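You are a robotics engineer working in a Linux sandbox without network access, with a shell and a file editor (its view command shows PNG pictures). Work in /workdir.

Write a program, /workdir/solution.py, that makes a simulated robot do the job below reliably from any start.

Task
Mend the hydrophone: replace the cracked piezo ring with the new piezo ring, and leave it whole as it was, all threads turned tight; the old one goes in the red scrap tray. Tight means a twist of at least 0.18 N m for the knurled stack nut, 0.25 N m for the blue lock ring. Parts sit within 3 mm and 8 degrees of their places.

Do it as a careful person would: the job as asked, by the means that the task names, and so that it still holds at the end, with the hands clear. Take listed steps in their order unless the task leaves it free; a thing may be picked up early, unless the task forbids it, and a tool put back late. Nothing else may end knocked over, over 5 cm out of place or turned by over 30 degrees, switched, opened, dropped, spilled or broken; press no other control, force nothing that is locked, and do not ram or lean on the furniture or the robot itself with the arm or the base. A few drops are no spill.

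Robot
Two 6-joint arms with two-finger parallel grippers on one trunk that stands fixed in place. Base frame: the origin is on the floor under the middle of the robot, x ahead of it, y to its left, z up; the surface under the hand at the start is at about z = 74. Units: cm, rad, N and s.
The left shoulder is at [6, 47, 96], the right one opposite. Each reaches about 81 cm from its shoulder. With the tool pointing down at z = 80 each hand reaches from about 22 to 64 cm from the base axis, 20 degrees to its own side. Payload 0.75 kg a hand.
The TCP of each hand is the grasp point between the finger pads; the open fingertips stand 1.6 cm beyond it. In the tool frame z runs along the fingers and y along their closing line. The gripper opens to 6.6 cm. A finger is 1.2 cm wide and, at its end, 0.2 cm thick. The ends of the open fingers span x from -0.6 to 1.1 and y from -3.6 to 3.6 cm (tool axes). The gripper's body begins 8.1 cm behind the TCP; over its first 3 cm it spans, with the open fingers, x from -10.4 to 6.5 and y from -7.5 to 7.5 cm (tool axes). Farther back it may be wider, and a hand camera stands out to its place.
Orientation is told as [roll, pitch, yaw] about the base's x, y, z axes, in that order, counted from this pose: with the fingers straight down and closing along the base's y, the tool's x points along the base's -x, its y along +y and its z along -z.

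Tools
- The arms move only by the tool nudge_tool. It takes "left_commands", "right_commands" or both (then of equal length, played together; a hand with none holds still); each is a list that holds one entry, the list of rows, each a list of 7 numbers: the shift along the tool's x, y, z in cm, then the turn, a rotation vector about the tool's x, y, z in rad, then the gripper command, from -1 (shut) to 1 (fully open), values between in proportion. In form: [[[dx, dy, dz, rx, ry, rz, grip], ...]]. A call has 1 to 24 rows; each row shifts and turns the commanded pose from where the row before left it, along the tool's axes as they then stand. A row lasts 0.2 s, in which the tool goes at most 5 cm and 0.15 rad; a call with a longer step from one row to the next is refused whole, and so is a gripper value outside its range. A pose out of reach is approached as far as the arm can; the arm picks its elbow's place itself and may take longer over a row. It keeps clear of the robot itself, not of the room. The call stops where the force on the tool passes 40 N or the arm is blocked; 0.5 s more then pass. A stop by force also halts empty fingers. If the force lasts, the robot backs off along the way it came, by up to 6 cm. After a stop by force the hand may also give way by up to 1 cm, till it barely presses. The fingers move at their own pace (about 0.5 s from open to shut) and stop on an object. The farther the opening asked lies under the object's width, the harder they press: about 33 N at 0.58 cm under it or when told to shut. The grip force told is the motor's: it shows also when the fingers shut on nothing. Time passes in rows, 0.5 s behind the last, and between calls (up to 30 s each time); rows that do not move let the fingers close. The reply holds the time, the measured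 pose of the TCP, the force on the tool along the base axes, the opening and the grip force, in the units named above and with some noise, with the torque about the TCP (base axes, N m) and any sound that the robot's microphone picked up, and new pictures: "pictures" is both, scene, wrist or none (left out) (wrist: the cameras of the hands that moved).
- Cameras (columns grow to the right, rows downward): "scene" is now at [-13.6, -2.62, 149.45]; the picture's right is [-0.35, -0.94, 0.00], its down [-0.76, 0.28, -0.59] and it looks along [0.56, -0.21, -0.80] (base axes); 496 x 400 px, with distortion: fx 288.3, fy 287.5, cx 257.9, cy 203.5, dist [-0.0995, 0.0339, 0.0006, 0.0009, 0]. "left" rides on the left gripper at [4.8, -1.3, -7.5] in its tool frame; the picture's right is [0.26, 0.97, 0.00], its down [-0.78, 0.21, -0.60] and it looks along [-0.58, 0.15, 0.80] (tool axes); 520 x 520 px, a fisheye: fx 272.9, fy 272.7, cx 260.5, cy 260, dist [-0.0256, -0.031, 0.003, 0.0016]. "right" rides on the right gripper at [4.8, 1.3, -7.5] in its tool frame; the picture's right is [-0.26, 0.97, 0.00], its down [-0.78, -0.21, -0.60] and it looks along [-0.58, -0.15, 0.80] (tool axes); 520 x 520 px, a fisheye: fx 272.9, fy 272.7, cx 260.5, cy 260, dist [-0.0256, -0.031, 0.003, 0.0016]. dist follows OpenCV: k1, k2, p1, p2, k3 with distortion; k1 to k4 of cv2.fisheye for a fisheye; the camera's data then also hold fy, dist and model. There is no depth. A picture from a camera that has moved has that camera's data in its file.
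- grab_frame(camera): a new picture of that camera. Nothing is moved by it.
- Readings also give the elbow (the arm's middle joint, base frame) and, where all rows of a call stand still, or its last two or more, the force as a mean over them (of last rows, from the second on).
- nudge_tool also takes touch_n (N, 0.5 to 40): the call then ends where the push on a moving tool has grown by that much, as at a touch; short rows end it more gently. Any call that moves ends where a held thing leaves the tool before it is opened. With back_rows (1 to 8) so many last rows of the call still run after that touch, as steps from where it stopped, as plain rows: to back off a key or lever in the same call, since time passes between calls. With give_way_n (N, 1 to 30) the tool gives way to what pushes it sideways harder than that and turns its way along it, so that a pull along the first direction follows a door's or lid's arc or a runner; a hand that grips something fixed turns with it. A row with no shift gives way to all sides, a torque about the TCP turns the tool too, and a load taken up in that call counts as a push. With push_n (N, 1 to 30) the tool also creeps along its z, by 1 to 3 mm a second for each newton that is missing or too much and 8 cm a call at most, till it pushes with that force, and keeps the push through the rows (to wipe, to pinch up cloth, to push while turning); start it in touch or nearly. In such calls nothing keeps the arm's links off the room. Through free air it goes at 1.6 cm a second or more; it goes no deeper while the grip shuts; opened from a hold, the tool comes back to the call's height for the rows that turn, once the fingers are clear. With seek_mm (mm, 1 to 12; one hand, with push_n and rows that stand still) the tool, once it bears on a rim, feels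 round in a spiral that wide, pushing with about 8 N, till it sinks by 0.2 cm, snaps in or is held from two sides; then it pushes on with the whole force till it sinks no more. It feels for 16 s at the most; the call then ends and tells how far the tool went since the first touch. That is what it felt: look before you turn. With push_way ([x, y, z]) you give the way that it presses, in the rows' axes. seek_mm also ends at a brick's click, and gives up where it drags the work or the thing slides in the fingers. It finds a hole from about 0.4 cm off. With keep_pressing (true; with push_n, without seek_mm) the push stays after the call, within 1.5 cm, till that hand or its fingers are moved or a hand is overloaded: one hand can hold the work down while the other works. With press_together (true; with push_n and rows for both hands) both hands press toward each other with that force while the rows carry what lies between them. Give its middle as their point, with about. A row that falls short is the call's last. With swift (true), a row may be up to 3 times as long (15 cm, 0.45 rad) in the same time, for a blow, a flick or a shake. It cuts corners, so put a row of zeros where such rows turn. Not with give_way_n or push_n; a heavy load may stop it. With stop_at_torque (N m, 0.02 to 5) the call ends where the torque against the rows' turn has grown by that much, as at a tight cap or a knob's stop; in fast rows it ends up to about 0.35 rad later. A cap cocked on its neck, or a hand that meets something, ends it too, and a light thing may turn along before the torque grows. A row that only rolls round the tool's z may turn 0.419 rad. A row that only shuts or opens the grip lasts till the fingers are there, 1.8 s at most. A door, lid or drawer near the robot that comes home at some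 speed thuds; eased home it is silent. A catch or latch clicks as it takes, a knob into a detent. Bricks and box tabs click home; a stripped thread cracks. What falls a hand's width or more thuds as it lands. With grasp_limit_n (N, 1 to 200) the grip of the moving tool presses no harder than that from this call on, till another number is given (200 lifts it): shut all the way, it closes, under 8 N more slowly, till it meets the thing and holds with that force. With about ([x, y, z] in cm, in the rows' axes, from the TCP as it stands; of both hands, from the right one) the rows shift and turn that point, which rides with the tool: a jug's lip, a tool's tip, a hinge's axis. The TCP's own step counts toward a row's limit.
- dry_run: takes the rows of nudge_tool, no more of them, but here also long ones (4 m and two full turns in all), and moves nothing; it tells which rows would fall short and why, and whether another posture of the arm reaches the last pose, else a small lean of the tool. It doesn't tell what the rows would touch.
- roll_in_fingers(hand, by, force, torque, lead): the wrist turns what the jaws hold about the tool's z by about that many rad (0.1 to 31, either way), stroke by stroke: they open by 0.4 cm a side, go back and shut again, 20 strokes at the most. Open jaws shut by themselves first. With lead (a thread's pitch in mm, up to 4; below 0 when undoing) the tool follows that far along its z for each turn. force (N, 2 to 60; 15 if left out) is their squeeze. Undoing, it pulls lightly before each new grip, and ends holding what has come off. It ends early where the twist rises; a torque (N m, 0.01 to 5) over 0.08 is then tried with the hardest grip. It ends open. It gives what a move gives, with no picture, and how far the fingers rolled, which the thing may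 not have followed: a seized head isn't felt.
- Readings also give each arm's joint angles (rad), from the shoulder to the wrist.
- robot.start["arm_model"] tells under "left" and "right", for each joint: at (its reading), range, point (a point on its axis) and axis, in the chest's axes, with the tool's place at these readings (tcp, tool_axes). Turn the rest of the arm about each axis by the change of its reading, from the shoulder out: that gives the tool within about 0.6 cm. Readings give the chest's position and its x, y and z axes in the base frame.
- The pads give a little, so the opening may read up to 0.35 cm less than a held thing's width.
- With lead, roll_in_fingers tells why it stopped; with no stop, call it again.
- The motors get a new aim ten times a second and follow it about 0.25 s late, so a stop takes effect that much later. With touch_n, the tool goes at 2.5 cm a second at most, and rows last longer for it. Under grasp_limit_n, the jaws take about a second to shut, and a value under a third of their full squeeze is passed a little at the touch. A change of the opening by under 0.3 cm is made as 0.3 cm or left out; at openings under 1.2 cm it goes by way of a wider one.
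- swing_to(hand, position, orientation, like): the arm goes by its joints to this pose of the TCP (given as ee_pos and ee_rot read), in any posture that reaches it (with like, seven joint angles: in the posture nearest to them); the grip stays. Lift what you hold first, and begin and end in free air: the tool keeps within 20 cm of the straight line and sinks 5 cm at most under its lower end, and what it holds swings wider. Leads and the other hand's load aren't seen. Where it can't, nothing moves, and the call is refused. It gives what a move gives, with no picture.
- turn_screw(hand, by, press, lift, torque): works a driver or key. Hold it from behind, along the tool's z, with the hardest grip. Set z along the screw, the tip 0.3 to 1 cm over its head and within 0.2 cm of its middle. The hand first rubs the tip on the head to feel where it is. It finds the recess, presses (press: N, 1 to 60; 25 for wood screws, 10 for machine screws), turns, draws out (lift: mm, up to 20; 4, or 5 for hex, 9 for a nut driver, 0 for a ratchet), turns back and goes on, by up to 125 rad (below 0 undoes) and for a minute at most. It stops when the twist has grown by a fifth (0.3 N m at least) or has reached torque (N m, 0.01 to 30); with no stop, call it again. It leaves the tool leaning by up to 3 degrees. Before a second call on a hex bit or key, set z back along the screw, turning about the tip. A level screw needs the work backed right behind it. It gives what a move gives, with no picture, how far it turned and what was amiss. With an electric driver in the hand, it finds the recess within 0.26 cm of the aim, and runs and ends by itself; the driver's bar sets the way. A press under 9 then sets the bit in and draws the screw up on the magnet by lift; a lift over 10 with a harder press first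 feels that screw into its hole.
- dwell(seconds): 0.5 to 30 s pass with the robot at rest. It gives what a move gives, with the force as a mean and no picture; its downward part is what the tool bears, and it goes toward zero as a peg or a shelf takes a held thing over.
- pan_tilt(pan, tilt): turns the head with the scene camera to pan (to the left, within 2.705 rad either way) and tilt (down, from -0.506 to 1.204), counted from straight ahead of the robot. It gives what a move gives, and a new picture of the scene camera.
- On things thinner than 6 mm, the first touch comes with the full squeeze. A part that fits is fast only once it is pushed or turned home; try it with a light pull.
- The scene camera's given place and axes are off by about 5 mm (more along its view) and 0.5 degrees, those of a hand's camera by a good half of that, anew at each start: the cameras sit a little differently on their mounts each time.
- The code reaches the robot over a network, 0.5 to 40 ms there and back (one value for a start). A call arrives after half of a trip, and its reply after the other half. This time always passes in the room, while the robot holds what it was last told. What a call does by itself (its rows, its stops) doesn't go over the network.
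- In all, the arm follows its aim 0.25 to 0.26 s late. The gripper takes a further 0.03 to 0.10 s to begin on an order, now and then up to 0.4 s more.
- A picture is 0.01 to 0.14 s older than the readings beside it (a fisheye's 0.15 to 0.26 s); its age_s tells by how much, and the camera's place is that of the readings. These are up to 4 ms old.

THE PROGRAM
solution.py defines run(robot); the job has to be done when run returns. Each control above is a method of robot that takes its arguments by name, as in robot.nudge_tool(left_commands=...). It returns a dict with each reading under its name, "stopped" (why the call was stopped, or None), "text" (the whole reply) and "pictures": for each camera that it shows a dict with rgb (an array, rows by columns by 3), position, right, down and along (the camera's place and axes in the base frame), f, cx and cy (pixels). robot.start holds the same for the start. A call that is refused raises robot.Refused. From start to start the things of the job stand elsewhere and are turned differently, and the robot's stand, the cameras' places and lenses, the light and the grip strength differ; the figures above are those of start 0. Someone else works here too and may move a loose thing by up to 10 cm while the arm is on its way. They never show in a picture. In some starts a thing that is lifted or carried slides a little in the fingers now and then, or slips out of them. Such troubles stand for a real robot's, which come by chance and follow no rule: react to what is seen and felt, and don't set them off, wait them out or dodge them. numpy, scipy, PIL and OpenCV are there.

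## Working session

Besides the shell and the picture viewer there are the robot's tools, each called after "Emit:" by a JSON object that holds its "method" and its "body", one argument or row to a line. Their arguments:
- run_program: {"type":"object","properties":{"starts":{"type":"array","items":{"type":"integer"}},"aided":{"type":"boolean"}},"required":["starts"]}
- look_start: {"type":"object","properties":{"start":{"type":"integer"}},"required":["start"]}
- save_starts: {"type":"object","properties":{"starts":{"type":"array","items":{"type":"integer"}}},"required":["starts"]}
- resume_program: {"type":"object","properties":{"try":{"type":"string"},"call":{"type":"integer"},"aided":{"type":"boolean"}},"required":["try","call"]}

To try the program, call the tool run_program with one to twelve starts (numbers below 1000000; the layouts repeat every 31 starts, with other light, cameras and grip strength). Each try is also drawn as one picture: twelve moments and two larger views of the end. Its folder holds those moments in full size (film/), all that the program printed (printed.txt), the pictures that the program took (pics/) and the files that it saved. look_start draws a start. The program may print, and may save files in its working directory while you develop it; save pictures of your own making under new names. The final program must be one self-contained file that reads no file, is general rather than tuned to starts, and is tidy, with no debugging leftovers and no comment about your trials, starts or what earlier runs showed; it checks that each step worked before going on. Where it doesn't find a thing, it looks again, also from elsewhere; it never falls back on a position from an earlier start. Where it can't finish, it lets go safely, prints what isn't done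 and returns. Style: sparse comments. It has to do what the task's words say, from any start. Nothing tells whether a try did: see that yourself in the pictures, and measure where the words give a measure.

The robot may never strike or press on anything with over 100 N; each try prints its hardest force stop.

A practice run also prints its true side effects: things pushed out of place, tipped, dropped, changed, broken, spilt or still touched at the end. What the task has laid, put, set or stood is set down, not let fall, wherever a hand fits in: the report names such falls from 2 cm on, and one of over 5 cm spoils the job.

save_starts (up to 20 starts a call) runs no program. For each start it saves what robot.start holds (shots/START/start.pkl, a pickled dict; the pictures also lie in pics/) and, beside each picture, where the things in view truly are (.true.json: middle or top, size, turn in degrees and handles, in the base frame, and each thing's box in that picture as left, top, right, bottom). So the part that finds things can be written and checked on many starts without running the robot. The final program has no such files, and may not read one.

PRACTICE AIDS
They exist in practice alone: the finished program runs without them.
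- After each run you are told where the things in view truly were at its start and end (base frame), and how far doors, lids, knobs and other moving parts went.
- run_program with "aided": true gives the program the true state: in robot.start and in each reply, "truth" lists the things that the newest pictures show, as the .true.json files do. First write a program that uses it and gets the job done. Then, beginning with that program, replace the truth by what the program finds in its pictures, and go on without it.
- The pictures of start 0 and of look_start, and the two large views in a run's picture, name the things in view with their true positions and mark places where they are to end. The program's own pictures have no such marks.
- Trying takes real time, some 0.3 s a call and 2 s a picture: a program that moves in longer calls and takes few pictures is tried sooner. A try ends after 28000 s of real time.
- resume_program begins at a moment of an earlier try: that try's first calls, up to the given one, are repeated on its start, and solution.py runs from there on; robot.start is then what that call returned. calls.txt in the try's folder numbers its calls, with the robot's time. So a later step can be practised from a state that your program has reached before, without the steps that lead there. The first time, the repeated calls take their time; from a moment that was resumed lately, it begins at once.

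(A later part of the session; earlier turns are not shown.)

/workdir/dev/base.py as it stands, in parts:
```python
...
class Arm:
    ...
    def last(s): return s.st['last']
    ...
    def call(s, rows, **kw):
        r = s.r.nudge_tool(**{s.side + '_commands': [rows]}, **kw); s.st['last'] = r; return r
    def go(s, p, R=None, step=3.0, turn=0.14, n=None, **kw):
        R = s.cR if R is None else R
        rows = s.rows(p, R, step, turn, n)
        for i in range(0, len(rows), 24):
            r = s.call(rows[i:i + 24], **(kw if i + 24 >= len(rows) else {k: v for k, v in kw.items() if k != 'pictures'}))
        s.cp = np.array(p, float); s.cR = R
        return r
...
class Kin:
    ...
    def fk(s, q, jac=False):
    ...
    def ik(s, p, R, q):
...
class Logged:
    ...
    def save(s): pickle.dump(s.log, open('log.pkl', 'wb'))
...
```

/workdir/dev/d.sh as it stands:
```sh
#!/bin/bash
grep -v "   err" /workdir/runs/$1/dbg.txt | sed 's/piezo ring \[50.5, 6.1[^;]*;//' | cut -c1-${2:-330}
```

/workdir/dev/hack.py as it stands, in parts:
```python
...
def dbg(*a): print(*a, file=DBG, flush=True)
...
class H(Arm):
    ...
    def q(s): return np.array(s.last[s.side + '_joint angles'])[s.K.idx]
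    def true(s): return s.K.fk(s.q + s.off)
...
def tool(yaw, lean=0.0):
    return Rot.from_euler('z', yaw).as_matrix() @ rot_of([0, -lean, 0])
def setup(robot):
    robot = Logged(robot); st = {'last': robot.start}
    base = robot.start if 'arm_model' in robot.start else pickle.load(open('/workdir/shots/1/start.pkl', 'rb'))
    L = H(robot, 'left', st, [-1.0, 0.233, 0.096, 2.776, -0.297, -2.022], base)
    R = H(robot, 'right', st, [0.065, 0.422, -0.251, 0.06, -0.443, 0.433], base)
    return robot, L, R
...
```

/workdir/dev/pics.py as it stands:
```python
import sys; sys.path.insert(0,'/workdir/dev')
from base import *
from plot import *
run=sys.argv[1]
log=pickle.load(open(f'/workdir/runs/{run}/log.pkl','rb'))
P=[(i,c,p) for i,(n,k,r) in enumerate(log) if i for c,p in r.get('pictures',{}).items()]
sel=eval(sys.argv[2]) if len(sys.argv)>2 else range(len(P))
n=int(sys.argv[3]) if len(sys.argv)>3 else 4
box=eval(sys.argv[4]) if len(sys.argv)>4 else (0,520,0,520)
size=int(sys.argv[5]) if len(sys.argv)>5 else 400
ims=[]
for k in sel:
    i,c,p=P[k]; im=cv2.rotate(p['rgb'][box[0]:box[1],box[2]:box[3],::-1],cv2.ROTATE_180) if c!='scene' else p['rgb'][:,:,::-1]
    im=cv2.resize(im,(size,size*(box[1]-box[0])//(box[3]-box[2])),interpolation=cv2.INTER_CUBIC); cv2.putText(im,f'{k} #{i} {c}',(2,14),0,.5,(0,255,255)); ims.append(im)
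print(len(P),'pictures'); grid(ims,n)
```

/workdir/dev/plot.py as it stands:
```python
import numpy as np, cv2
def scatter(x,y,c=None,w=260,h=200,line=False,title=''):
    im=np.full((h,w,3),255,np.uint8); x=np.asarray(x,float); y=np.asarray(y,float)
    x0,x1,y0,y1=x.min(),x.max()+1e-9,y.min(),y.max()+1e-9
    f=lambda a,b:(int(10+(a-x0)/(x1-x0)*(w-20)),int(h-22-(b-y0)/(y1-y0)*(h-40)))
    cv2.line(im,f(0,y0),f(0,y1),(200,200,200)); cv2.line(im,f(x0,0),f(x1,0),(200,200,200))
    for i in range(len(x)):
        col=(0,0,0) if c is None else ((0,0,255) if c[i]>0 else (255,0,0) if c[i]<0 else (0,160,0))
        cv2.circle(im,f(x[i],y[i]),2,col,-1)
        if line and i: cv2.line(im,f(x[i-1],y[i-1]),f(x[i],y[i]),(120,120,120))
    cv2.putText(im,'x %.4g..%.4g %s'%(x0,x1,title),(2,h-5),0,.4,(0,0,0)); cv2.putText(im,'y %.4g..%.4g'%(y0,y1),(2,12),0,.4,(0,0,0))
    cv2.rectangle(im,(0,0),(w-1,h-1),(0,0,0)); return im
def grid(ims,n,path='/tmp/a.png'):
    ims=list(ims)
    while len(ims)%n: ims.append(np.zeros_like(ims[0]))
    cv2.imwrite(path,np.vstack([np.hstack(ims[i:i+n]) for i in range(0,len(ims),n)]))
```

```bash
cd /workdir; dev/d.sh 021_start1 630 | sed -E 's/(cage|cap|ring|electrode) \[[^]]*\] y[-0-9.]* t[0-9]*;?//g; s/piezo//g; s/  +/ /g' | cut -c1-200; python3 dev/pics.py 021_start1 "[0,1,2,4,8,12]" 3 "(130,390,130,390)" 520
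```

```text
park right true [ 35.704 -26.535 80.803] [ 0.7 -2.2 19.8] F [1. 0.4 2.5] T [-0.01 0.05 -0.01] w 3.55 33.0 stop None
 TRUTH body [43.6, -15.0, 79.5] y54.0 t0; insulator [44.2, -15.4, 83.6] y54.0 t0; nut [44.2, -15.4, 84.5] y54.0 t0; cracked 
 TRUTH body [43.6, -15.0, 79.5] y54.0 t0; insulator [44.2, -15.4, 83.6] y54.0 t0; nut [44.2, -15.4, 84.5] y54.0 t0; cracked 
 right true [ 44.234 -15.449 85.263] [ -0.3 0.3 -10.2] F [-3.4 -3.1 1.1] T [ 0.01 -0.01 0.05] w 4.0 0.0 stop None
 TRUTH body [43.6, -15.0, 79.5] y54.0 t0; insulator [44.2, -15.4, 83.6] y54.0 t0; nut [44.2, -15.4, 84.5] y54.0 t0; cracked 
nut right true [ 44.24 -15.427 85.163] [ -0.4 0.2 -10.2] F [-0.6 0.1 3.2] T [-0.06 0.08 0.07] w 2.6 32.7 stop None
t0 right true [ 44.244 -15.423 85.174] [-0.5 0.3 -7.7] F [-4.8 -3.1 1.4] T [-0.06 -0.15 -0.47] w 2.6 33.0 stop None
t1 right true [ 44.173 -15.305 85.174] [-0.4 0.4 -4.9] F [-3.3 -1. -0.4] T [ 0.01 -0.11 -0.58] w 2.6 33.3 stop None
t2 right true [ 44.103 -15.314 85.175] [-0.4 0.6 -1.4] F [-3.2 -2. 2. ] T [ 0.07 -0.14 -0.51] w 2.62 33.0 stop None
t3 right true [ 44.099 -15.365 85.231] [-0.5 0.7 2.8] F [-6.3 -5. 1. ] T [ 0.1 0. -0.23] w 2.58 32.6 stop None
t4 right true [ 44.068 -15.39 85.231] [-0.5 0.8 6.3] F [-3.2 -1.7 4.6] T [-0.08 -0.1 -0.3 ] w 2.52 33.3 stop None
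t5 right true [ 44.006 -15.441 85.233] [-0.6 1.1 9.9] F [-7.1 -6. 4.2] T [-0.12 -0.12 -0.33] w 2.5 33.0 stop None
t6 right true [ 44.037 -15.415 85.232] [-0.5 1. 13. ] F [-4.5 -3.2 6.4] T [-0.17 0.1 -0.46] w 2.5 32.5 stop None
t7 right true [ 44.068 -15.389 85.231] [-0.4 0.9 16.2] F [-1.3 -1.5 7.3] T [-0.25 0.16 -0.52] w 2.5 33.0 stop None
t8 right true [ 43.931 -15.196 85.132] [-0.2 1. 20.7] F [-2. -1.4 -0.8] T [ 0. -0.06 -0.04] w 0.0 26.3 stop stopped in row 1 (right hand): the held thing left the tool; the commanded pose is now the m
 ['stopped in row 1 (right hand): the held thing left the tool; the commanded pose is now the measured one']
t9 right true [ 43.931 -15.195 85.132] [-0.1 1. 23.6] F [-0.7 0.9 0.9] T [-0.01 0.12 -0.1 ] w 0.0 25.4 stop None
 TRUTH body [44.8, -14.5, 79.6] y53.0 t3; insulator [45.6, -14.8, 83.7] y54.0 t3; cracked 
spun right true [ 43.923 -15.174 85.374] [ 0.6 -0.5 161. ] F [-1.2 0.1 0.4] T [-0.07 0.04 -0.09] w 0.0 0.0 stop None
 TRUTH body [45.5, -14.4, 79.8] y52.0 t7; insulator [46.6, -14.7, 83.8] y53.0 t7; nut [46.8, -14.6, 84.8] y58.0 t7; cracked 
spun right true [ 43.768 -14.973 85.424] [ 0.5 -0.6 161.1] F [-3.1 -3. 0.9] T [-0.01 0.04 -0.06] w 0.0 11.8 stop None
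 TRUTH body [43.5, -16.3, 80.1] y51.0 t22; insulator [43.2, -18.1, 83.9] y52.0 t22; nut [43.0, -18.4, 84.7] y57.0 t22; cracked 
spun right true [ 43.971 -15.134 85.429] [ 0.5 -0.4 161. ] F [-2.6 -1.8 0.5] T [ 0.08 0. -0.04] w 0.03 0.1 stop None
 TRUTH body [42.9, -16.6, 80.0] y51.0 t28; insulator [42.2, -18.6, 83.7] y52.0 t28; nut [41.9, -18.9, 84.5] y58.0 t28; cracked 
spun right true [ 43.932 -15.118 85.429] [ 0.5 -0.5 160.9] F [-0.6 -0.1 0.9] T [-0.01 0.05 -0.09] w 0.0 1.6 stop None
 TRUTH body [42.8, -16.6, 80.0] y52.0 t29; insulator [42.1, -18.5, 83.7] y52.0 t29; nut [41.8, -18.9, 84.5] y58.0 t29; cracked 
spun right true [ 44.014 -15.163 85.413] [ 0.6 -0.5 161. ] F [-0.4 -0.5 0.2] T [-0.05 0.06 -0.09] w 0.0 12.7 stop None
 TRUTH body [42.7, -16.6, 80.0] y52.0 t30; insulator [41.9, -18.5, 83.6] y52.0 t30; nut [41.5, -18.9, 84.4] y59.0 t30; cracked 
spun right true [ 43.904 -15.254 85.359] [ 0.9 -0.6 160.9] F [-3.1 -2.4 -0.4] T [ 0.06 -0.08 -0.06] w 0.0 0.0 stop None
 TRUTH body [42.7, -16.6, 80.0] y52.0 t30; insulator [41.8, -18.5, 83.6] y52.0 t30; nut [41.5, -18.9, 84.4] y59.0 t30; cracked 
spun right true [ 43.883 -15.224 85.415] [ 0.9 -0.8 160.9] F [-4.6 -4.8 -0.6] T [ 0.08 -0.03 -0.08] w 0.0 26.2 stop None
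 TRUTH body [42.7, -16.6, 80.0] y52.0 t30; insulator [41.8, -18.5, 83.6] y53.0 t30; nut [41.4, -18.8, 84.4] y59.0 t30; cracked 
spun right true [ 43.911 -15.2 85.359] [ 0.7 -0.7 161.1] F [-1.5 -0.8 -0.8] T [ 0.01 -0.07 -0.04] w 0.0 26.0 stop None
 TRUTH body [42.7, -16.5, 80.0] y52.0 t30; insulator [41.8, -18.5, 83.6] y53.0 t30; nut [41.4, -18.8, 84.4] y59.0 t30; cracked 
13 pictures
```

View /tmp/a.png

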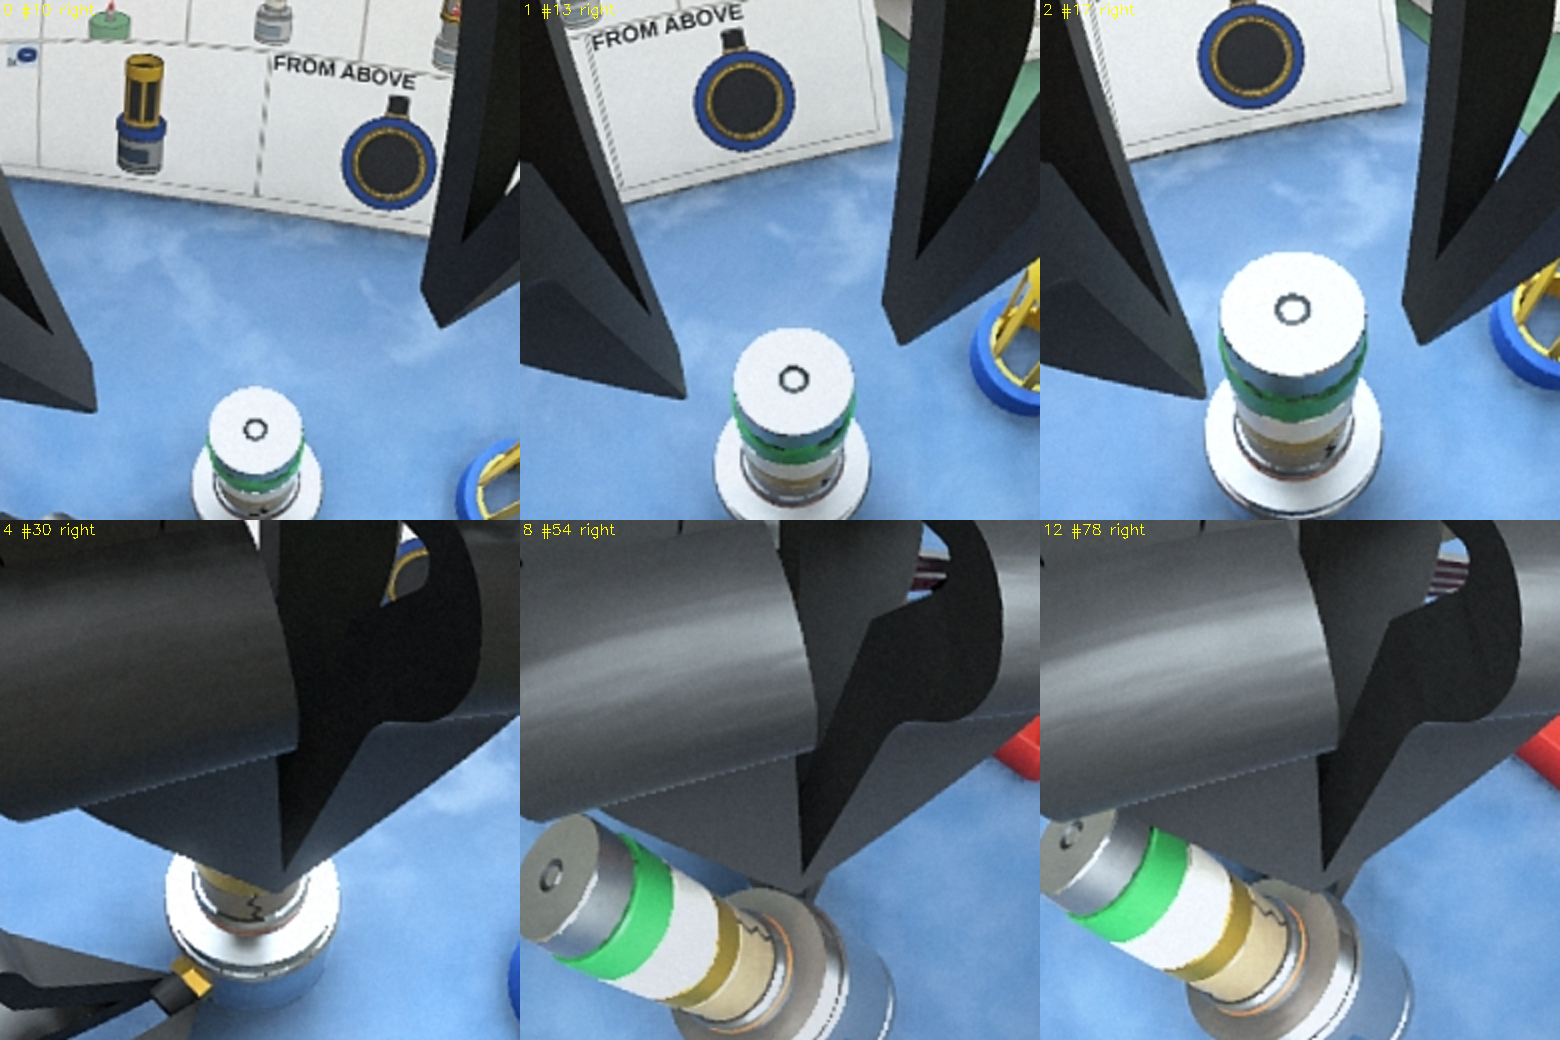

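```bash
cd /workdir
cat > dev/e17.py <<'E'
def run(robot):
    robot, L, R = setup(robot); out = []
    rng = np.random.default_rng(0)
    try:
        for a, p, y in ((R, [42, -22, 86], 0.6), (R, [48, -12, 92], 0.6), (L, [38, 22, 86], -0.6)):
            a.go(np.array(p, float) + [0, 0, 8], tool(y)); a.go(np.array(p, float), tool(y))
            c0 = a.K.ik(a.cp, a.cR, a.q)[0]
            for i in range(45):
                c = c0 + rng.normal(size=6) * (0.025 if i % 3 == 0 else 0.0) if i % 3 == 0 else c + rng.normal(size=6) * 0.008
                a.go(*a.K.fk(c), n=1 + (i % 2) * 2)
                out.append((a.side, c.copy(), a.q.copy(), a.pos, a.F, a.T, a.last['t']))
                if i % 9 == 0:
                    a.st['last'] = robot.dwell(seconds=2.0); out.append((a.side, c.copy(), a.q.copy(), a.pos, a.F, a.T, a.last['t']))
    finally:
        robot.save(); pickle.dump(out, open('fr.pkl', 'wb'))
E
cat dev/base.py dev/hack.py dev/e17.py > solution.py
python3 - <<'E'
import json,glob,numpy as np
for s in range(20):
    T={}
    for f in glob.glob(f'/workdir/shots/{s}/pics/*.true.json'):
        d=json.load(open(f)); d=d if isinstance(d,list) else d.get('things',d)
        for t in d:
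            if 'centre' in t: T[t['name']]=t
    h=np.array(T['yellow guard cage']['centre'][:2]); o=[]
    for n in ('yellow guard cage','red scrap tray','piezo ring'):
        c=np.array(T[n]['centre'][:2]) if n in T else np.zeros(2); o.append('%5.1f %5.1f (L%2.0f R%2.0f)'%(*c,np.hypot(*(c-[6,47])),np.hypot(*(c-[6,-47]))))
    print(s,' | '.join(o),'gl',T['hydrophone body']['yaw']+90,'leaf',T.get('hydrophone leaflet',{}).get('centre',[0,0])[:2],T['hydrophone body']['foot_top_z'][0], [n for n in T if 'crack' in n])
E
```

```text
0  52.1 -15.7 (L78 R56) |  53.3   1.7 (L65 R68) |  43.4  -1.0 (L61 R59) gl 2.0 leaf [0, 0] 74.0 []
1  44.7  -7.0 (L66 R56) |  39.5   2.8 (L55 R60) |  50.5   6.1 (L60 R69) gl 3.0 leaf [71.8, -10.1] 74.0 []
2  45.7  -5.4 (L66 R58) |  35.7   7.8 (L49 R62) |  49.1   5.3 (L60 R68) gl 55.0 leaf [67.2, -1.4] 74.0 []
3  46.8 -17.5 (L76 R50) |   0.0   0.0 (L47 R47) |  66.4 -20.4 (L91 R66) gl -24.0 leaf [0, 0] 74.0 []
4  37.1   8.7 (L49 R64) |  42.4  -5.7 (L64 R55) |  50.9   2.1 (L63 R67) gl -12.0 leaf [70.7, 2.3] 74.0 []
5  44.9  -2.3 (L63 R59) |  52.4   9.2 (L60 R73) |  45.9  21.1 (L48 R79) gl 58.0 leaf [0, 0] 74.0 []
6  36.7  16.4 (L43 R70) |  50.6  12.3 (L57 R74) |  54.7  -1.6 (L69 R67) gl 62.0 leaf [0, 0] 74.0 []
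7  37.9  10.2 (L49 R65) |  53.6  -8.2 (L73 R61) |  49.1   7.4 (L59 R69) gl -38.0 leaf [0, 0] 74.0 []
8  49.5 -15.5 (L76 R54) |  39.3   7.4 (L52 R64) |  50.3   0.0 (L65 R65) gl -66.0 leaf [0, 0] 74.0 []
9  45.1 -13.8 (L72 R51) |  43.1  13.1 (L50 R71) |  54.4 -10.1 (L75 R61) gl 39.0 leaf [70.3, -0.5] 74.0 []
10  46.5 -14.8 (L74 R52) |  46.4   0.0 (L62 R62) |  36.4  11.8 (L47 R66) gl 46.0 leaf [0, 0] 74.0 []
11  39.9   1.0 (L57 R59) |   0.0   0.0 (L47 R47) |  31.9  13.9 (L42 R66) gl 11.0 leaf [0, 0] 74.0 []
12  37.3  -8.1 (L63 R50) |  50.3  -0.6 (L65 R64) |  60.7  -6.3 (L76 R68) gl 23.0 leaf [0, 0] 74.0 []
13  45.3 -17.5 (L76 R49) |  55.7  -5.1 (L72 R65) |  40.4   6.3 (L53 R63) gl 84.0 leaf [0, 0] 74.0 []
14  37.6  -3.7 (L60 R54) |  53.7   2.4 (L65 R69) |  56.4 -12.9 (L78 R61) gl 26.0 leaf [0, 0] 74.0 []
15  42.1  11.4 (L51 R69) |  56.9  11.3 (L62 R77) |  39.9  28.9 (L38 R83) gl -42.0 leaf [0, 0] 74.0 []
16  51.7  -9.1 (L72 R59) |  58.0  19.6 (L59 R84) |  38.9  10.3 (L49 R66) gl -37.0 leaf [0, 0] 74.0 []
17  44.3 -21.6 (L79 R46) |  48.8  -5.8 (L68 R59) |  34.2   1.5 (L54 R56) gl -61.0 leaf [0, 0] 74.0 []
18  49.2 -14.0 (L75 R54) |  57.7   1.0 (L69 R71) |  48.2  -3.0 (L65 R61) gl -44.0 leaf [0, 0] 74.0 []
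19  52.7 -13.4 (L76 R58) |  55.6   3.9 (L66 R71) |  45.1 -14.3 (L73 R51) gl -39.0 leaf [75.4, -21.6] 74.0 []
```

Emit:
{"method": "run_program", "body": {
  "starts": [1,4],
  "aided": true
}}

```text
start 1: the program crashed; ended at 161 s after 147 calls; force stops 0; side effects: none; picture: runs/022_start1/film.png
truly, at the start (base frame, cm): hydrophone body middle [45.4, -7.0, 79.5], turned -87.0 degrees; piezo ring middle [50.5, 6.1, 74.7], turned 87.0 degrees; yellow guard cage middle [44.7, -7.0, 82.7], turned -87.0 degrees; black hydrophone cap middle [44.7, -7.0, 82.3], turned -87.0 degrees; blue lock ring middle [44.7, -7.0, 78.9], turned -87.0 degrees; red scrap tray top [39.5, 2.8, 74.4], turned -177.0 degrees; red scrap tray middle [39.5, 2.8, 75.2], turned -177.0 degrees; yellow jack plug middle [33.1, 26.9, 74.7], turned 177.0 degrees; red jack plug middle [36.8, 26.9, 74.7], turned 177.0 degrees; white jack plug middle [29.4, 26.9, 74.7], turned 177.0 degrees; blue jack plug middle [40.5, 26.9, 74.7], turned 177.0 degrees; green jack plug middle [44.2, 26.9, 74.7], turned 177.0 degrees; microphone foot middle [38.1, -42.9, 76.4], turned -105.0 degrees; microphone foot middle [31.1, -42.9, 76.4], turned -80.0 degrees; microphone foot middle [45.1, -42.9, 76.4], turned -65.0 degrees; hydrophone leaflet middle [71.8, -10.1, 87.3], turned -97.0 degrees
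truly, at the end (base frame, cm): hydrophone body middle [45.4, -7.0, 79.5], turned -87.0 degrees; piezo ring middle [50.5, 6.1, 74.7], turned 87.0 degrees; yellow guard cage middle [44.7, -7.0, 82.7], turned -87.0 degrees; black hydrophone cap middle [44.7, -7.0, 82.3], turned -87.0 degrees; blue lock ring middle [44.7, -7.0, 78.9], turned -87.0 degrees; red scrap tray top [39.5, 2.8, 74.4], turned -177.0 degrees; blue jack plug middle [40.5, 26.9, 74.7], turned 177.0 degrees; red jack plug middle [36.8, 26.9, 74.7], turned 177.0 degrees; green jack plug middle [44.2, 26.9, 74.7], turned 177.0 degrees; yellow jack plug middle [33.1, 26.9, 74.7], turned 177.0 degrees; white jack plug middle [29.4, 26.9, 74.7], turned 177.0 degrees; red scrap tray middle [39.5, 2.8, 75.2], turned -177.0 degrees; hydrophone leaflet middle [71.8, -10.1, 87.3], turned -97.0 degrees; microphone foot middle [45.1, -42.9, 76.4], turned -65.0 degrees; microphone foot middle [38.1, -42.9, 76.4], turned -105.0 degrees; microphone foot middle [31.1, -42.9, 76.4], turned -80.0 degrees
Traceback (most recent call last):
  File "solution.py", line 183, in run
    a.go(*a.K.fk(c), n=1 + (i % 2) * 2)
    ~~~~^^^^^^^^^^^^^^^^^^^^^^^^^^^^^^^
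  File "solution.py", line 37, in go
    r = s.call(rows[i:i + 24], **(kw if i + 24 >= len(rows) else {k: v for k, v in kw.items() if k != 'pictures'}))
  File "solution.py", line 32, in call
    r = s.r.nudge_tool(**{s.side + '_commands': [rows]}, **kw); s.st['last'] = r; return r
  File "solution.py", line 81, in g
    r = f(**kw); s.log.append((name, kw, r)); return r
Refused: row 1 steps farther than a row can; nothing moved

start 4: the program crashed; ended at 163 s after 147 calls; force stops 0; side effects: none; picture: runs/022_start4/film.png
truly, at the start (base frame, cm): hydrophone body middle [37.8, 8.5, 79.5], turned -102.0 degrees; piezo ring middle [50.9, 2.1, 74.7], turned -35.0 degrees; yellow guard cage middle [37.1, 8.7, 82.7], turned -102.0 degrees; black hydrophone cap middle [37.1, 8.7, 82.3], turned -102.0 degrees; blue lock ring middle [37.1, 8.7, 78.9], turned -102.0 degrees; red scrap tray top [42.4, -5.7, 74.4], turned -95.0 degrees; red scrap tray middle [42.4, -5.7, 75.2], turned -95.0 degrees; blue jack plug middle [40.5, 26.9, 74.7], turned 177.0 degrees; red jack plug middle [36.8, 26.9, 74.7], turned 177.0 degrees; green jack plug middle [44.2, 26.9, 74.7], turned 177.0 degrees; yellow jack plug middle [33.1, 26.9, 74.7], turned 177.0 degrees; white jack plug middle [29.4, 26.9, 74.7], turned 177.0 degrees; hydrophone leaflet middle [70.7, 2.3, 87.3], turned -99.0 degrees; microphone foot middle [31.1, -42.9, 76.4], turned -80.0 degrees; microphone foot middle [38.1, -42.9, 76.4], turned -105.0 degrees; microphone foot middle [45.1, -42.9, 76.4], turned -65.0 degrees
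truly, at the end (base frame, cm): hydrophone body middle [37.8, 8.5, 79.5], turned -102.0 degrees; piezo ring middle [50.9, 2.1, 74.7], turned -35.0 degrees; yellow guard cage middle [37.1, 8.7, 82.7], turned -102.0 degrees; black hydrophone cap middle [37.1, 8.7, 82.3], turned -102.0 degrees; blue lock ring middle [37.1, 8.7, 78.9], turned -102.0 degrees; red scrap tray top [42.4, -5.7, 74.4], turned -95.0 degrees; blue jack plug middle [40.5, 26.9, 74.7], turned 177.0 degrees; red jack plug middle [36.8, 26.9, 74.7], turned 177.0 degrees; green jack plug middle [44.2, 26.9, 74.7], turned 177.0 degrees; yellow jack plug middle [33.1, 26.9, 74.7], turned 177.0 degrees; white jack plug middle [29.4, 26.9, 74.7], turned 177.0 degrees; red scrap tray middle [42.4, -5.7, 75.2], turned -95.0 degrees; hydrophone leaflet middle [70.7, 2.3, 87.3], turned -99.0 degrees; microphone foot middle [45.1, -42.9, 76.4], turned -65.0 degrees; microphone foot middle [38.1, -42.9, 76.4], turned -105.0 degrees; microphone foot middle [31.1, -42.9, 76.4], turned -80.0 degrees
Traceback (most recent call last):
  File "solution.py", line 183, in run
    a.go(*a.K.fk(c), n=1 + (i % 2) * 2)
    ~~~~^^^^^^^^^^^^^^^^^^^^^^^^^^^^^^^
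  File "solution.py", line 37, in go
    r = s.call(rows[i:i + 24], **(kw if i + 24 >= len(rows) else {k: v for k, v in kw.items() if k != 'pictures'}))
  File "solution.py", line 32, in call
    r = s.r.nudge_tool(**{s.side + '_commands': [rows]}, **kw); s.st['last'] = r; return r
  File "solution.py", line 81, in g
    r = f(**kw); s.log.append((name, kw, r)); return r
Refused: row 1 steps farther than a row can; nothing moved
```

```bash
cd /workdir; cat > dev/an8.py <<'E'
import sys; sys.path.insert(0,'/workdir/dev')
from base import *
from plot import *
from scipy.optimize import least_squares
for run in ('022_start1','022_start4'):
    out=pickle.load(open(f'runs/{run}/fr.pkl','rb'))
    for b in range(3):
        blk=out[b*50:b*50+50]; c=np.array([o[1] for o in blk]); q=np.array([o[2] for o in blk])
        res=[]
        for j in range(6):
            def sim(x):
                return np.array([np.clip(q[k-1,j],c[k,j]-x[0]-x[1],c[k,j]-x[0]+x[1]) for k in range(1,len(q))])-q[1:,j]
            best=min((least_squares(sim,[0,d0],loss='soft_l1',f_scale=0.001) for d0 in (0.002,0.006,0.015)),key=lambda r:r.cost)
            res.append('%6.1f %5.1f (%.1f)'%(best.x[0]*1e3,best.x[1]*1e3,np.sqrt(np.mean(best.fun**2))*1e3))
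        print(run,blk[0][0][0],' | '.join(res))
out=pickle.load(open(f'runs/022_start1/fr.pkl','rb'))
for k in range(1,26):
    print('%5.1f'%out[k][6],np.round((out[k][1]-out[k-1][1])*1e3).astype(int),np.round((out[k][2]-out[k-1][2])*1e3).astype(int),np.round((out[k][1]-out[k][2])*1e3).astype(int))
E
python3 dev/an8.py
```

```text
022_start1 r    1.2   5.4 (2.1) |   -4.4  11.5 (1.4) |    0.8   7.6 (3.1) |   -3.4   2.4 (2.4) |   -2.0   1.9 (3.1) |    1.6   6.4 (3.0)
022_start1 r    0.8   4.9 (1.7) |  -15.6  14.0 (3.9) |   14.8   7.7 (7.4) |    0.1   2.8 (1.7) |  -11.2   3.0 (5.7) |    0.4   5.1 (2.5)
022_start1 l   -0.2   6.1 (1.5) |   -1.9  10.6 (1.6) |   -1.3   7.1 (2.2) |   -9.8   1.6 (2.0) |    2.4   3.3 (3.6) |    5.1   4.9 (2.5)
022_start4 r    2.3   4.8 (1.5) |   -3.0  12.6 (1.5) |    0.5   6.2 (2.7) |  -11.2   2.8 (2.4) |    1.1   2.5 (3.3) |    8.7   3.7 (2.3)
022_start4 r    3.1   4.0 (1.6) |  -12.8  14.5 (2.4) |    6.9  10.8 (6.2) |   -7.1   3.1 (2.1) |   -7.8   3.4 (4.9) |    4.3   5.8 (2.3)
022_start4 l    1.0   5.2 (1.1) |   -6.4  12.4 (1.7) |    2.3   7.8 (2.7) |    1.9   2.2 (2.3) |   -1.7   1.9 (3.1) |   -1.6   4.6 (2.6)
  5.9 [0 0 0 0 0 0] [-1  0  2  0  0  0] [-3  1  9  3  0  1]
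  7.0 [ 10   8  -6 -10  -5   0] [ 3  1  0 -7 -1  0] [ 4  7  4 -1 -4  1]
  7.8 [-19  -2 -10  -6  -4  -3] [-7  2 -2 -5 -2  0] [-7  4 -4 -1 -6 -1]
  9.0 [15 24 -4 48  6  2] [ 0 14  0 45  0  0] [ 8 13 -8  1  0  1]
  9.7 [ 7  1 -6 -7 -4  2] [ 9  4 -7 -5  2  0] [ 6 10 -7 -1 -5  2]
 10.8 [-8 -2 -1  4  2  3] [ 2  1 -1  5 -2  0] [-4  7 -7 -2 -2  5]
 11.6 [-26 -28  30   6 -13  24] [-27  -5  15   7 -14  21] [ -3 -16   8  -3  -1   9]
 12.7 [11  6  2 -3 12 16] [ 0  0  4  0 10 19] [  8 -10   6  -5   1   5]
 13.4 [ 14  11   3 -10   0   5] [ 14   0   3 -10  -3   2] [ 8  1  6 -5  4  9]
 14.6 [-41  -4 -14  -8 -10 -75] [-29   0  -8  -6  -2 -63] [-4 -3  0 -7 -4 -4]
 17.1 [0 0 0 0 0 0] [ 0  0 -4  0  2 -2] [-4 -3  4 -7 -6 -2]
 17.8 [-3 -9 14 -4  3 -2] [-4  0  4  0  2 -3] [ -3 -12  14 -11  -5  -1]
 18.9 [ 13  11   5 -18   0   5] [  4   0   8 -22  -4   2] [ 6 -2 11 -6 -1  3]
 19.6 [ 48 -27  16 -29  10  37] [ 49 -12  16 -30  14  33] [  5 -16  11  -5  -5   6]
 20.7 [ 0 16  2 -5 -3 -9] [ 0  0  5 -9 -9  1] [ 5  0  7 -1  1 -4]
 21.4 [-10   5   5  10  -6  14] [ 0  0  5 11 -5  2] [-5  5  7 -2  0  8]
 22.7 [-22  34 -63   9  32  -2] [-23  31 -48  10  32   2] [-5  8 -7 -2  0  4]
 23.5 [  1  -5 -11 -11   4   8] [ 0  0 -7 -8  3  7] [ -3   3 -11  -6   1   5]
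 24.6 [ -1  -9   7 -10  -6   5] [  0   0  -6 -11   0   5] [-5 -6  2 -5 -5  4]
 25.3 [-49 -16   0  43  -6 -34] [-51  -8   0  38  -5 -23] [ -3 -14   2   0  -6  -6]
 27.8 [0 0 0 0 0 0] [ 0 -2  0  0 -2  0] [ -3 -12   2   0  -4  -6]
 28.9 [ 6 -6 11  6  7  9] [ 0 -4  6  7  7  0] [  3 -14   7  -1  -4   3]
 29.7 [  6   7   1 -11  -1  -6] [ 2  0  0 -3 -3 -1] [  7  -7   8 -10  -2  -2]
 30.8 [  9  -4 -12 -23 -30  -2] [ 10   0  -2 -24 -27  -6] [  6 -11  -2  -9  -5   3]
 31.5 [ 3 11  0  8 11  9] [0 0 0 5 0 2] [ 9 -1 -2 -5  6 10]
```

```bash
cd /workdir; cat > dev/e18.py <<'E'
D = np.array([5.0, 11.5, 7.3, 2.5, 2.3, 4.8]) * 1e-3
class A2(H):
    def init(s):
        s.c = s.K.ik(s.cp, s.cR, s.q)[0]; s.sag = np.array([0, -3e-3, 0, 0, 0, 0.])
    def send(s, cs, **kw):
        rows = []
        for c in cs:
            p, R = s.K.fk(c); rows += s.rows(p, R, step=4.8, turn=0.145); s.cp, s.cR = p, R
        s.c = cs[-1]
        for i in range(0, len(rows), 24): s.call(rows[i:i + 24], **kw)
    def track(s, qs, eps=0.0009, learn=0.6):
        q0 = s.q; at = q0.copy(); c = s.c.copy(); way = np.zeros(6); cs = []
        for q in qs:
            m = np.abs(q - at) > eps; new = np.where(m, np.sign(q - at), way)
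            if not cs: cs.append(np.where(m, at + s.sag + new * D * 0.9, c))
            way = new; at = np.where(m, q, at); c = np.where(m, q + s.sag + way * D, c); cs.append(c)
        s.send(cs)
        s.sag += np.where(way != 0, learn * (at - s.q), 0)
def run(robot):
    robot, L, R = setup(robot); out = []
    rng = np.random.default_rng(0)
    try:
        for a, p0, y in ((R, [42, -14, 86], 0.6), (L, [38, 22, 86], -0.6)):
            a.__class__ = A2; a.init(); a.go(np.array(p0, float) + [-3, 0, 8], tool(y)); a.init()
            for i in range(14):
                p = np.array(p0) + rng.normal(size=3) * [2, 0.3][i % 2] * np.array([1, 1, 1.]); errs = []
                for it in range(5):
                    n = int(np.linalg.norm(p - a.pos) / 1.0) + 1; pa = a.pos
                    fr = np.linspace(0, 1, n + 1)[1:]
                    if n > 1: fr = np.r_[fr[:-1], 1 - 0.3 / n, 1]
                    a.track([a.K.ik(pa + (p - pa) * f, tool(y), a.q)[0] for f in fr])
                    errs.append(np.round((a.pos - p) * 10, 1)); out.append((a.side, a.c.copy(), a.q.copy(), a.K.ik(p, tool(y), a.q)[0], a.sag.copy()))
                for k in range(2):
                    a.st['last'] = robot.dwell(seconds=0.5); errs.append(np.round((a.pos - p) * 10, 1))
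                dbg(a.side[0], *errs)
    finally:
        robot.save(); pickle.dump(out, open('fr.pkl', 'wb'))
E
cat dev/base.py dev/hack.py dev/e18.py > solution.py
```

```text
(no output)
```

Emit:
{"method": "run_program", "body": {
  "starts": [1],
  "aided": true
}}

```text
start 1: the program ran to its end; ended at 214 s after 198 calls; force stops 0; side effects: none; picture: runs/023_start1/film.png
truly, at the start (base frame, cm): hydrophone body middle [45.4, -7.0, 79.5], turned -87.0 degrees; piezo ring middle [50.5, 6.1, 74.7], turned 87.0 degrees; yellow guard cage middle [44.7, -7.0, 82.7], turned -87.0 degrees; black hydrophone cap middle [44.7, -7.0, 82.3], turned -87.0 degrees; blue lock ring middle [44.7, -7.0, 78.9], turned -87.0 degrees; red scrap tray top [39.5, 2.8, 74.4], turned -177.0 degrees; red scrap tray middle [39.5, 2.8, 75.2], turned -177.0 degrees; yellow jack plug middle [33.1, 26.9, 74.7], turned 177.0 degrees; red jack plug middle [36.8, 26.9, 74.7], turned 177.0 degrees; white jack plug middle [29.4, 26.9, 74.7], turned 177.0 degrees; blue jack plug middle [40.5, 26.9, 74.7], turned 177.0 degrees; green jack plug middle [44.2, 26.9, 74.7], turned 177.0 degrees; microphone foot middle [38.1, -42.9, 76.4], turned -105.0 degrees; microphone foot middle [31.1, -42.9, 76.4], turned -80.0 degrees; microphone foot middle [45.1, -42.9, 76.4], turned -65.0 degrees; hydrophone leaflet middle [71.8, -10.1, 87.3], turned -97.0 degrees
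truly, at the end (base frame, cm): hydrophone body middle [45.5, -7.0, 79.5], turned -87.0 degrees; piezo ring middle [50.5, 6.1, 74.7], turned 87.0 degrees; yellow guard cage middle [44.7, -7.0, 82.7], turned -87.0 degrees; black hydrophone cap middle [44.7, -7.0, 82.3], turned -87.0 degrees; blue lock ring middle [44.7, -7.0, 78.9], turned -87.0 degrees; red scrap tray top [39.5, 2.8, 74.4], turned -177.0 degrees; red jack plug middle [36.8, 26.9, 74.7], turned 177.0 degrees; blue jack plug middle [40.5, 26.9, 74.7], turned 177.0 degrees; yellow jack plug middle [33.1, 26.9, 74.7], turned 177.0 degrees; green jack plug middle [44.2, 26.9, 74.7], turned 177.0 degrees; white jack plug middle [29.4, 26.9, 74.7], turned 177.0 degrees; red scrap tray middle [39.5, 2.8, 75.2], turned -177.0 degrees; hydrophone leaflet middle [71.8, -10.1, 87.3], turned -97.0 degrees; microphone foot middle [45.1, -42.9, 76.4], turned -65.0 degrees; microphone foot middle [38.1, -42.9, 76.4], turned -105.0 degrees; microphone foot middle [31.1, -42.9, 76.4], turned -80.0 degrees
```

```bash
cd /workdir; dev/d.sh 023_start1 200; python3 - <<'E'
import pickle,numpy as np
out=pickle.load(open('/workdir/runs/023_start1/fr.pkl','rb'))
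for o in out[10:40]: print(np.round((o[2]-o[3])*1e3).astype(int),np.round((o[1]-o[2])*1e3).astype(int),np.round(o[4]*1e3).astype(int))
E
```

```text
r [ 0.8  0.1 -0.2] [ 0.1 -0.8 -1.6] [ 0.6 -0.4 -1.7] [-1.2 -1.   0.5] [-1.3 -1.9  0.5] [-1.3 -1.8  0.6] [-1.3 -1.6  0.6]
r [ 1.5 -1.4 -1.2] [ 0.3  0.3 -1.8] [-0.2 -0.1 -1.5] [ 0.1 -0.1  0.7] [ 0.4 -0.5  0.8] [ 0.4 -0.6  0.8] [ 0.4 -0.6  0.9]
r [-1.3 -0.1  2.7] [-0.6  0.2  0.9] [-0.2  0.8  0.4] [-0.4  0.1  0.4] [-0.2  0.5  0.3] [-0.1  0.5  0.3] [-0.1  0.4  0.3]
r [ 2.4 -2.4 -4.3] [ 0.5 -0.8 -0.8] [-0.  -0.4  0.1] [0.6 1.2 1.9] [-0.3  1.1  2.1] [-0.4  1.2  2.1] [-0.4  1.2  2. ]
r [-1.   0.5 -0.8] [-0.7 -0.4 -1.1] [-0.4 -1.1 -0.9] [-0.5  0.2 -0.5] [-0.4 -1.   0.5] [ 0.  -1.   1.2] [ 0.  -1.2  1.3]
r [ 1.5 -1.1  1.7] [ 0.7 -0.7  0.5] [ 0.2  0.3 -0.5] [-0.1  0.  -0.5] [ 0.2 -1.1 -0.1] [ 0.4 -1.1 -0.1] [ 0.6 -1.   0. ]
r [-0.1 -1.8  0.8] [ 0.7  0.4 -0.2] [ 0.7  0.4 -1.1] [ 0.7 -1.1 -1. ] [0.9 0.2 1. ] [0.8 0.3 1.3] [0.9 0.6 1.9]
r [-1.6  2.5  0.5] [-1.   0.3  0.1] [0.7 0.4 2.4] [0.6 0.8 0.1] [ 1.1 -0.6 -0.2] [ 1.  -0.6 -0.1] [ 0.9 -0.7 -0.1]
r [0.8 1.7 0.8] [-0.3  0.7 -1.2] [-0.4 -1.  -1.2] [ 0.4 -1.4  0.5] [2.8 1.9 3.4] [1.3 1.4 3.7] [1.4 1.6 4. ]
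r [-0.  -1.7 -0.4] [ 0.4 -1.5  0.7] [ 1.6 -0.7  1.5] [-0.7 -0.6 -1.1] [-0.2 -0.4 -1. ] [-0.1 -0.  -0.9] [-0.   0.2 -0.8]
r [ 1.  -0.4 -0.9] [-1.  -0.2 -0.3] [-0.7 -0.7 -0.5] [ 1.6  1.7 -0.6] [-0.2  0.4 -0.8] [-0.2  0.3 -0.7] [-0.3  0.2 -0.6]
r [-0.4 -0.2  0.4] [ 0.5 -0.5 -1.1] [-0.3 -0.9 -0.3] [ 0.6  0.2 -0.3] [-1.5 -0.5 -1. ] [-1.7 -0.5 -1.1] [-1.8 -0.5 -1.3]
r [-0.2 -1.9 -0.9] [-0.3  0.1  1.6] [-0.4  1.  -1.5] [-0.7 -0.5 -1.1] [-0.4 -0.4 -0.6] [-0.2 -0.6 -0.6] [-0.  -0.5 -0.5]
r [-1.1 -0.7 -0.1] [0.6 0.3 0.3] [ 1.1  0.7 -1.1] [-0.6 -0.5 -1.4] [-0.3 -0.2 -1.4] [-0.3 -0.2 -1.3] [-0.3 -0.3 -1.1]
l [-1.8 -2.2  0. ] [ 1.2 -0.6 -0.1] [-0.1  0.8 -0.1] [ 0.7 -0.4  0. ] [-1.2  0.6  0.3] [-1.4  0.7  0.3] [-1.5  0.7  0.3]
l [-0.5  0.7 -0.2] [-2.3 -0.3 -1.4] [-1.1 -0.3 -0.3] [-0.8  0.5  1.2] [ 0.2  0.3 -0.3] [-0.1  0.3 -0.5] [-0.5  0.4 -1.4]
l [-1.9 -2.1 -2.7] [ 0.5 -2.2  0.8] [ 2.4 -0.5  1.7] [0.6 2.  0.1] [ 1.7 -0.4  1. ] [ 1.8 -0.6  1.1] [ 1.9 -0.7  1.2]
l [0.5 2.5 1. ] [-0.7  0.8 -1.2] [-0.8  0.5 -1.2] [-0.8 -0.5  0.3] [-1.4 -0.6 -1.3] [-1.3 -0.6 -1.4] [-1.3 -0.5 -1.5]
l [ 3.3 -1.7  2.6] [ 0.2 -0.2 -0.5] [-0.3  1.1  0.3] [-0.  -1.4 -0.2] [-0.7 -2.4  0.7] [-0.7 -2.3  0.8] [-0.8 -2.2  0.8]
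l [ 0.3  1.3 -0.6] [ 1.5 -0.   0.3] [ 0.9 -2.4 -0. ] [-0.3 -0.3 -0.2] [-0.2 -0.6  0.7] [-0.5 -0.4  1.1] [-0.5 -0.3  1.1]
l [ 0.3  1.5 -1.3] [-0.5 -0.2  0.8] [-0.4 -0.7  0.4] [ 0.4  0.5 -1.3] [ 1.   1.  -0.9] [ 1.   1.  -0.7] [ 0.9  1.  -0.6]
l [-0.6 -2.2  0.6] [ 0.4  0.3 -1.3] [ 0.8  1.2 -1.2] [0.1 0.1 2.2] [ 1.7 -1.2  0.6] [ 0.8 -1.  -1.1] [ 0.9 -1.2 -1. ]
l [-2.8 -0.7 -2.6] [-0.8 -1.2 -0.7] [ 1.4 -1.6  1.1] [ 1.2 -0.6  0.8] [-0.1 -0.2 -0.1] [-0.2 -0.2  0. ] [-0.3 -0.2  0. ]
l [1.  0.3 2. ] [-0.6  0.5 -1.2] [ 1.  -0.2 -0.5] [ 1.3 -0.4  1.7] [ 0.4 -0.9 -0.4] [ 0.2 -0.8 -0.6] [ 0.  -0.8 -0.8]
l [-0.8 -0.9 -2.2] [-1.  -1.2  0.8] [-1.7 -0.  -1.5] [0.7 0.6 0.3] [ 0.8  1.2 -1.3] [ 0.9  1.  -1.3] [ 1.   0.9 -1.2]
l [ 0.8 -0.   1.4] [-0.1 -0.1 -0.2] [-0.9  0.8 -2.3] [-0.5  0.4 -2. ] [-0.8  0.5 -1.5] [-0.6  0.4 -1.2] [-0.4  0.4 -1. ]
l [ 2.1 -2.7  3.5] [ 0.7 -0.2  0.2] [-0.5 -0.2 -0.9] [0.  1.  1.1] [0.6 0.3 0.3] [0.6 0.2 0. ] [ 0.7 -0.   0. ]
l [ 0.3 -0.4 -0.4] [-0.3 -0.1  0.1] [ 0.5 -0.9  0.5] [ 0.3 -0.3  0.3] [-0.4 -1.   0.1] [-0.4 -0.9  0.1] [-0.1 -0.3 -0.3]
[ 2 -5 -2  0  8 -3] [-6  9 -1 -1 -9  2] [ 0 -5  5  2 -8  5]
[ 2 -5  4  0 -4  0] [-7 12  8 -1 -6 10] [-2 -2  3  2 -6  5]
[ 2  2 -5  0  3  6] [-9  8  0 -1 -6  4] [-3 -3  6  2 -7  5]
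[ 2  2 -5 -2  7  6] [-10 -17  18   1 -17  -6] [ -4  -4   8   2 -12   2]
[ 0  0 -3  2  3  4] [-10 -16  18   2 -17  -8] [ -5  -4  10   0 -13  -1]
[ -6   6   7  -3 -14  -5] [  6 -22  10   1  -2   8] [-1 -8  6  2 -5  2]
[-2  1  1  0  0  5] [  6 -21  -3   5  -2   2] [ 0 -9  5  2 -5 -1]
[-2 -1  0  3  2 -2] [  7 -20  -3   2  -4  -4] [ 1 -9  5  2 -5  0]
[ 0 -4  0  3 -5  0] [  6 -17  -3  -3  -2   5] [ 1 -9  5  1 -2  0]
[ 3 -4  0 -3  2  9] [ 3  6 -3  1 -1 -4] [ 1 -7  5  2 -3  0]
[ 2  2 -1  2  0  5] [  4 -20  13   3  -5   0] [ 0 -8  5  1 -3 -3]
[ 2  2  1 -2  2 -2] [ -7 -21  12   1  -7  -6] [-1 -9  5  3 -3 -2]
[ 1  2  1 -2  4  1] [ -7 -23  12   7  -9   2] [ -2 -10   5   4  -5  -2]
[ 1  0  1  3 -2 -4] [ -8 -22  12   4  -5  -3] [ -2 -10   5   2  -4   0]
[-1 -2  1  0  4  5] [ -6 -20  12   0  -6   0] [ -2 -10   5   2  -6  -3]
[-2 -6  3 -2 -5  0] [-5  8 -5  2  1 -7] [ 0 -6  4  2 -3 -2]
[-2 -1  0  3  1 -3] [ 7  6 -3  2 -2 -4] [ 1 -6  4  1 -4 -2]
[ 3  1  0 -5 -3  7] [ 3  5 -3  3 -4 -4] [-1 -6  4  4 -3 -6]
[ 0  1  0  2 -1 -1] [ -6   5  -3   4   0 -10] [-1 -6  4  2 -2 -6]
[ 0  3 -4 -2  8 -3] [-6  3  1  2 -9  2] [-1 -6  4  4 -2 -4]
[-2 -2  1 -2  6 -3] [ 6  8 -4  8 -6  4] [ 0 -5  3  5 -6 -2]
[-2  5 -8  5  6 -3] [  7   2   5   3 -14   6] [  2  -8   3   2 -10   0]
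[-2  3 -1  3 -3 -1] [  9 -22  12  -3  -9   6] [ 3 -9  4  0 -8  1]
[ 0  0  5 -3 -6  2] [  8 -20   7   1   0   3] [ 3 -9  1  2 -4 -1]
[ 0 -2  1 -3 -5  4] [  8 -18  -6   8   3  -9] [ 3 -9  1  4 -2 -3]
[ 4 -1 -1  5 -1 -1] [ -6 -20   9   2  -3  -7] [ 0 -9  2  1 -1 -2]
[ 4 -6  7 -2 -7  1] [ -9 -15   2   1   3   2] [-2 -9 -3  2 -1 -3]
[ 0 -4 -3 -2  2 -3] [-7  6 -7  7 -1 -5] [-2 -6 -1  4 -2 -1]
[-2  1 -3  5 -1 -1] [-5  4 10  1 -4  5] [-2 -7  1  1 -2  0]
[-2 -1  1 -3 -3  1] [  5 -18   7   1  -2   4] [-1 -7  1  3 -2 -1]
```

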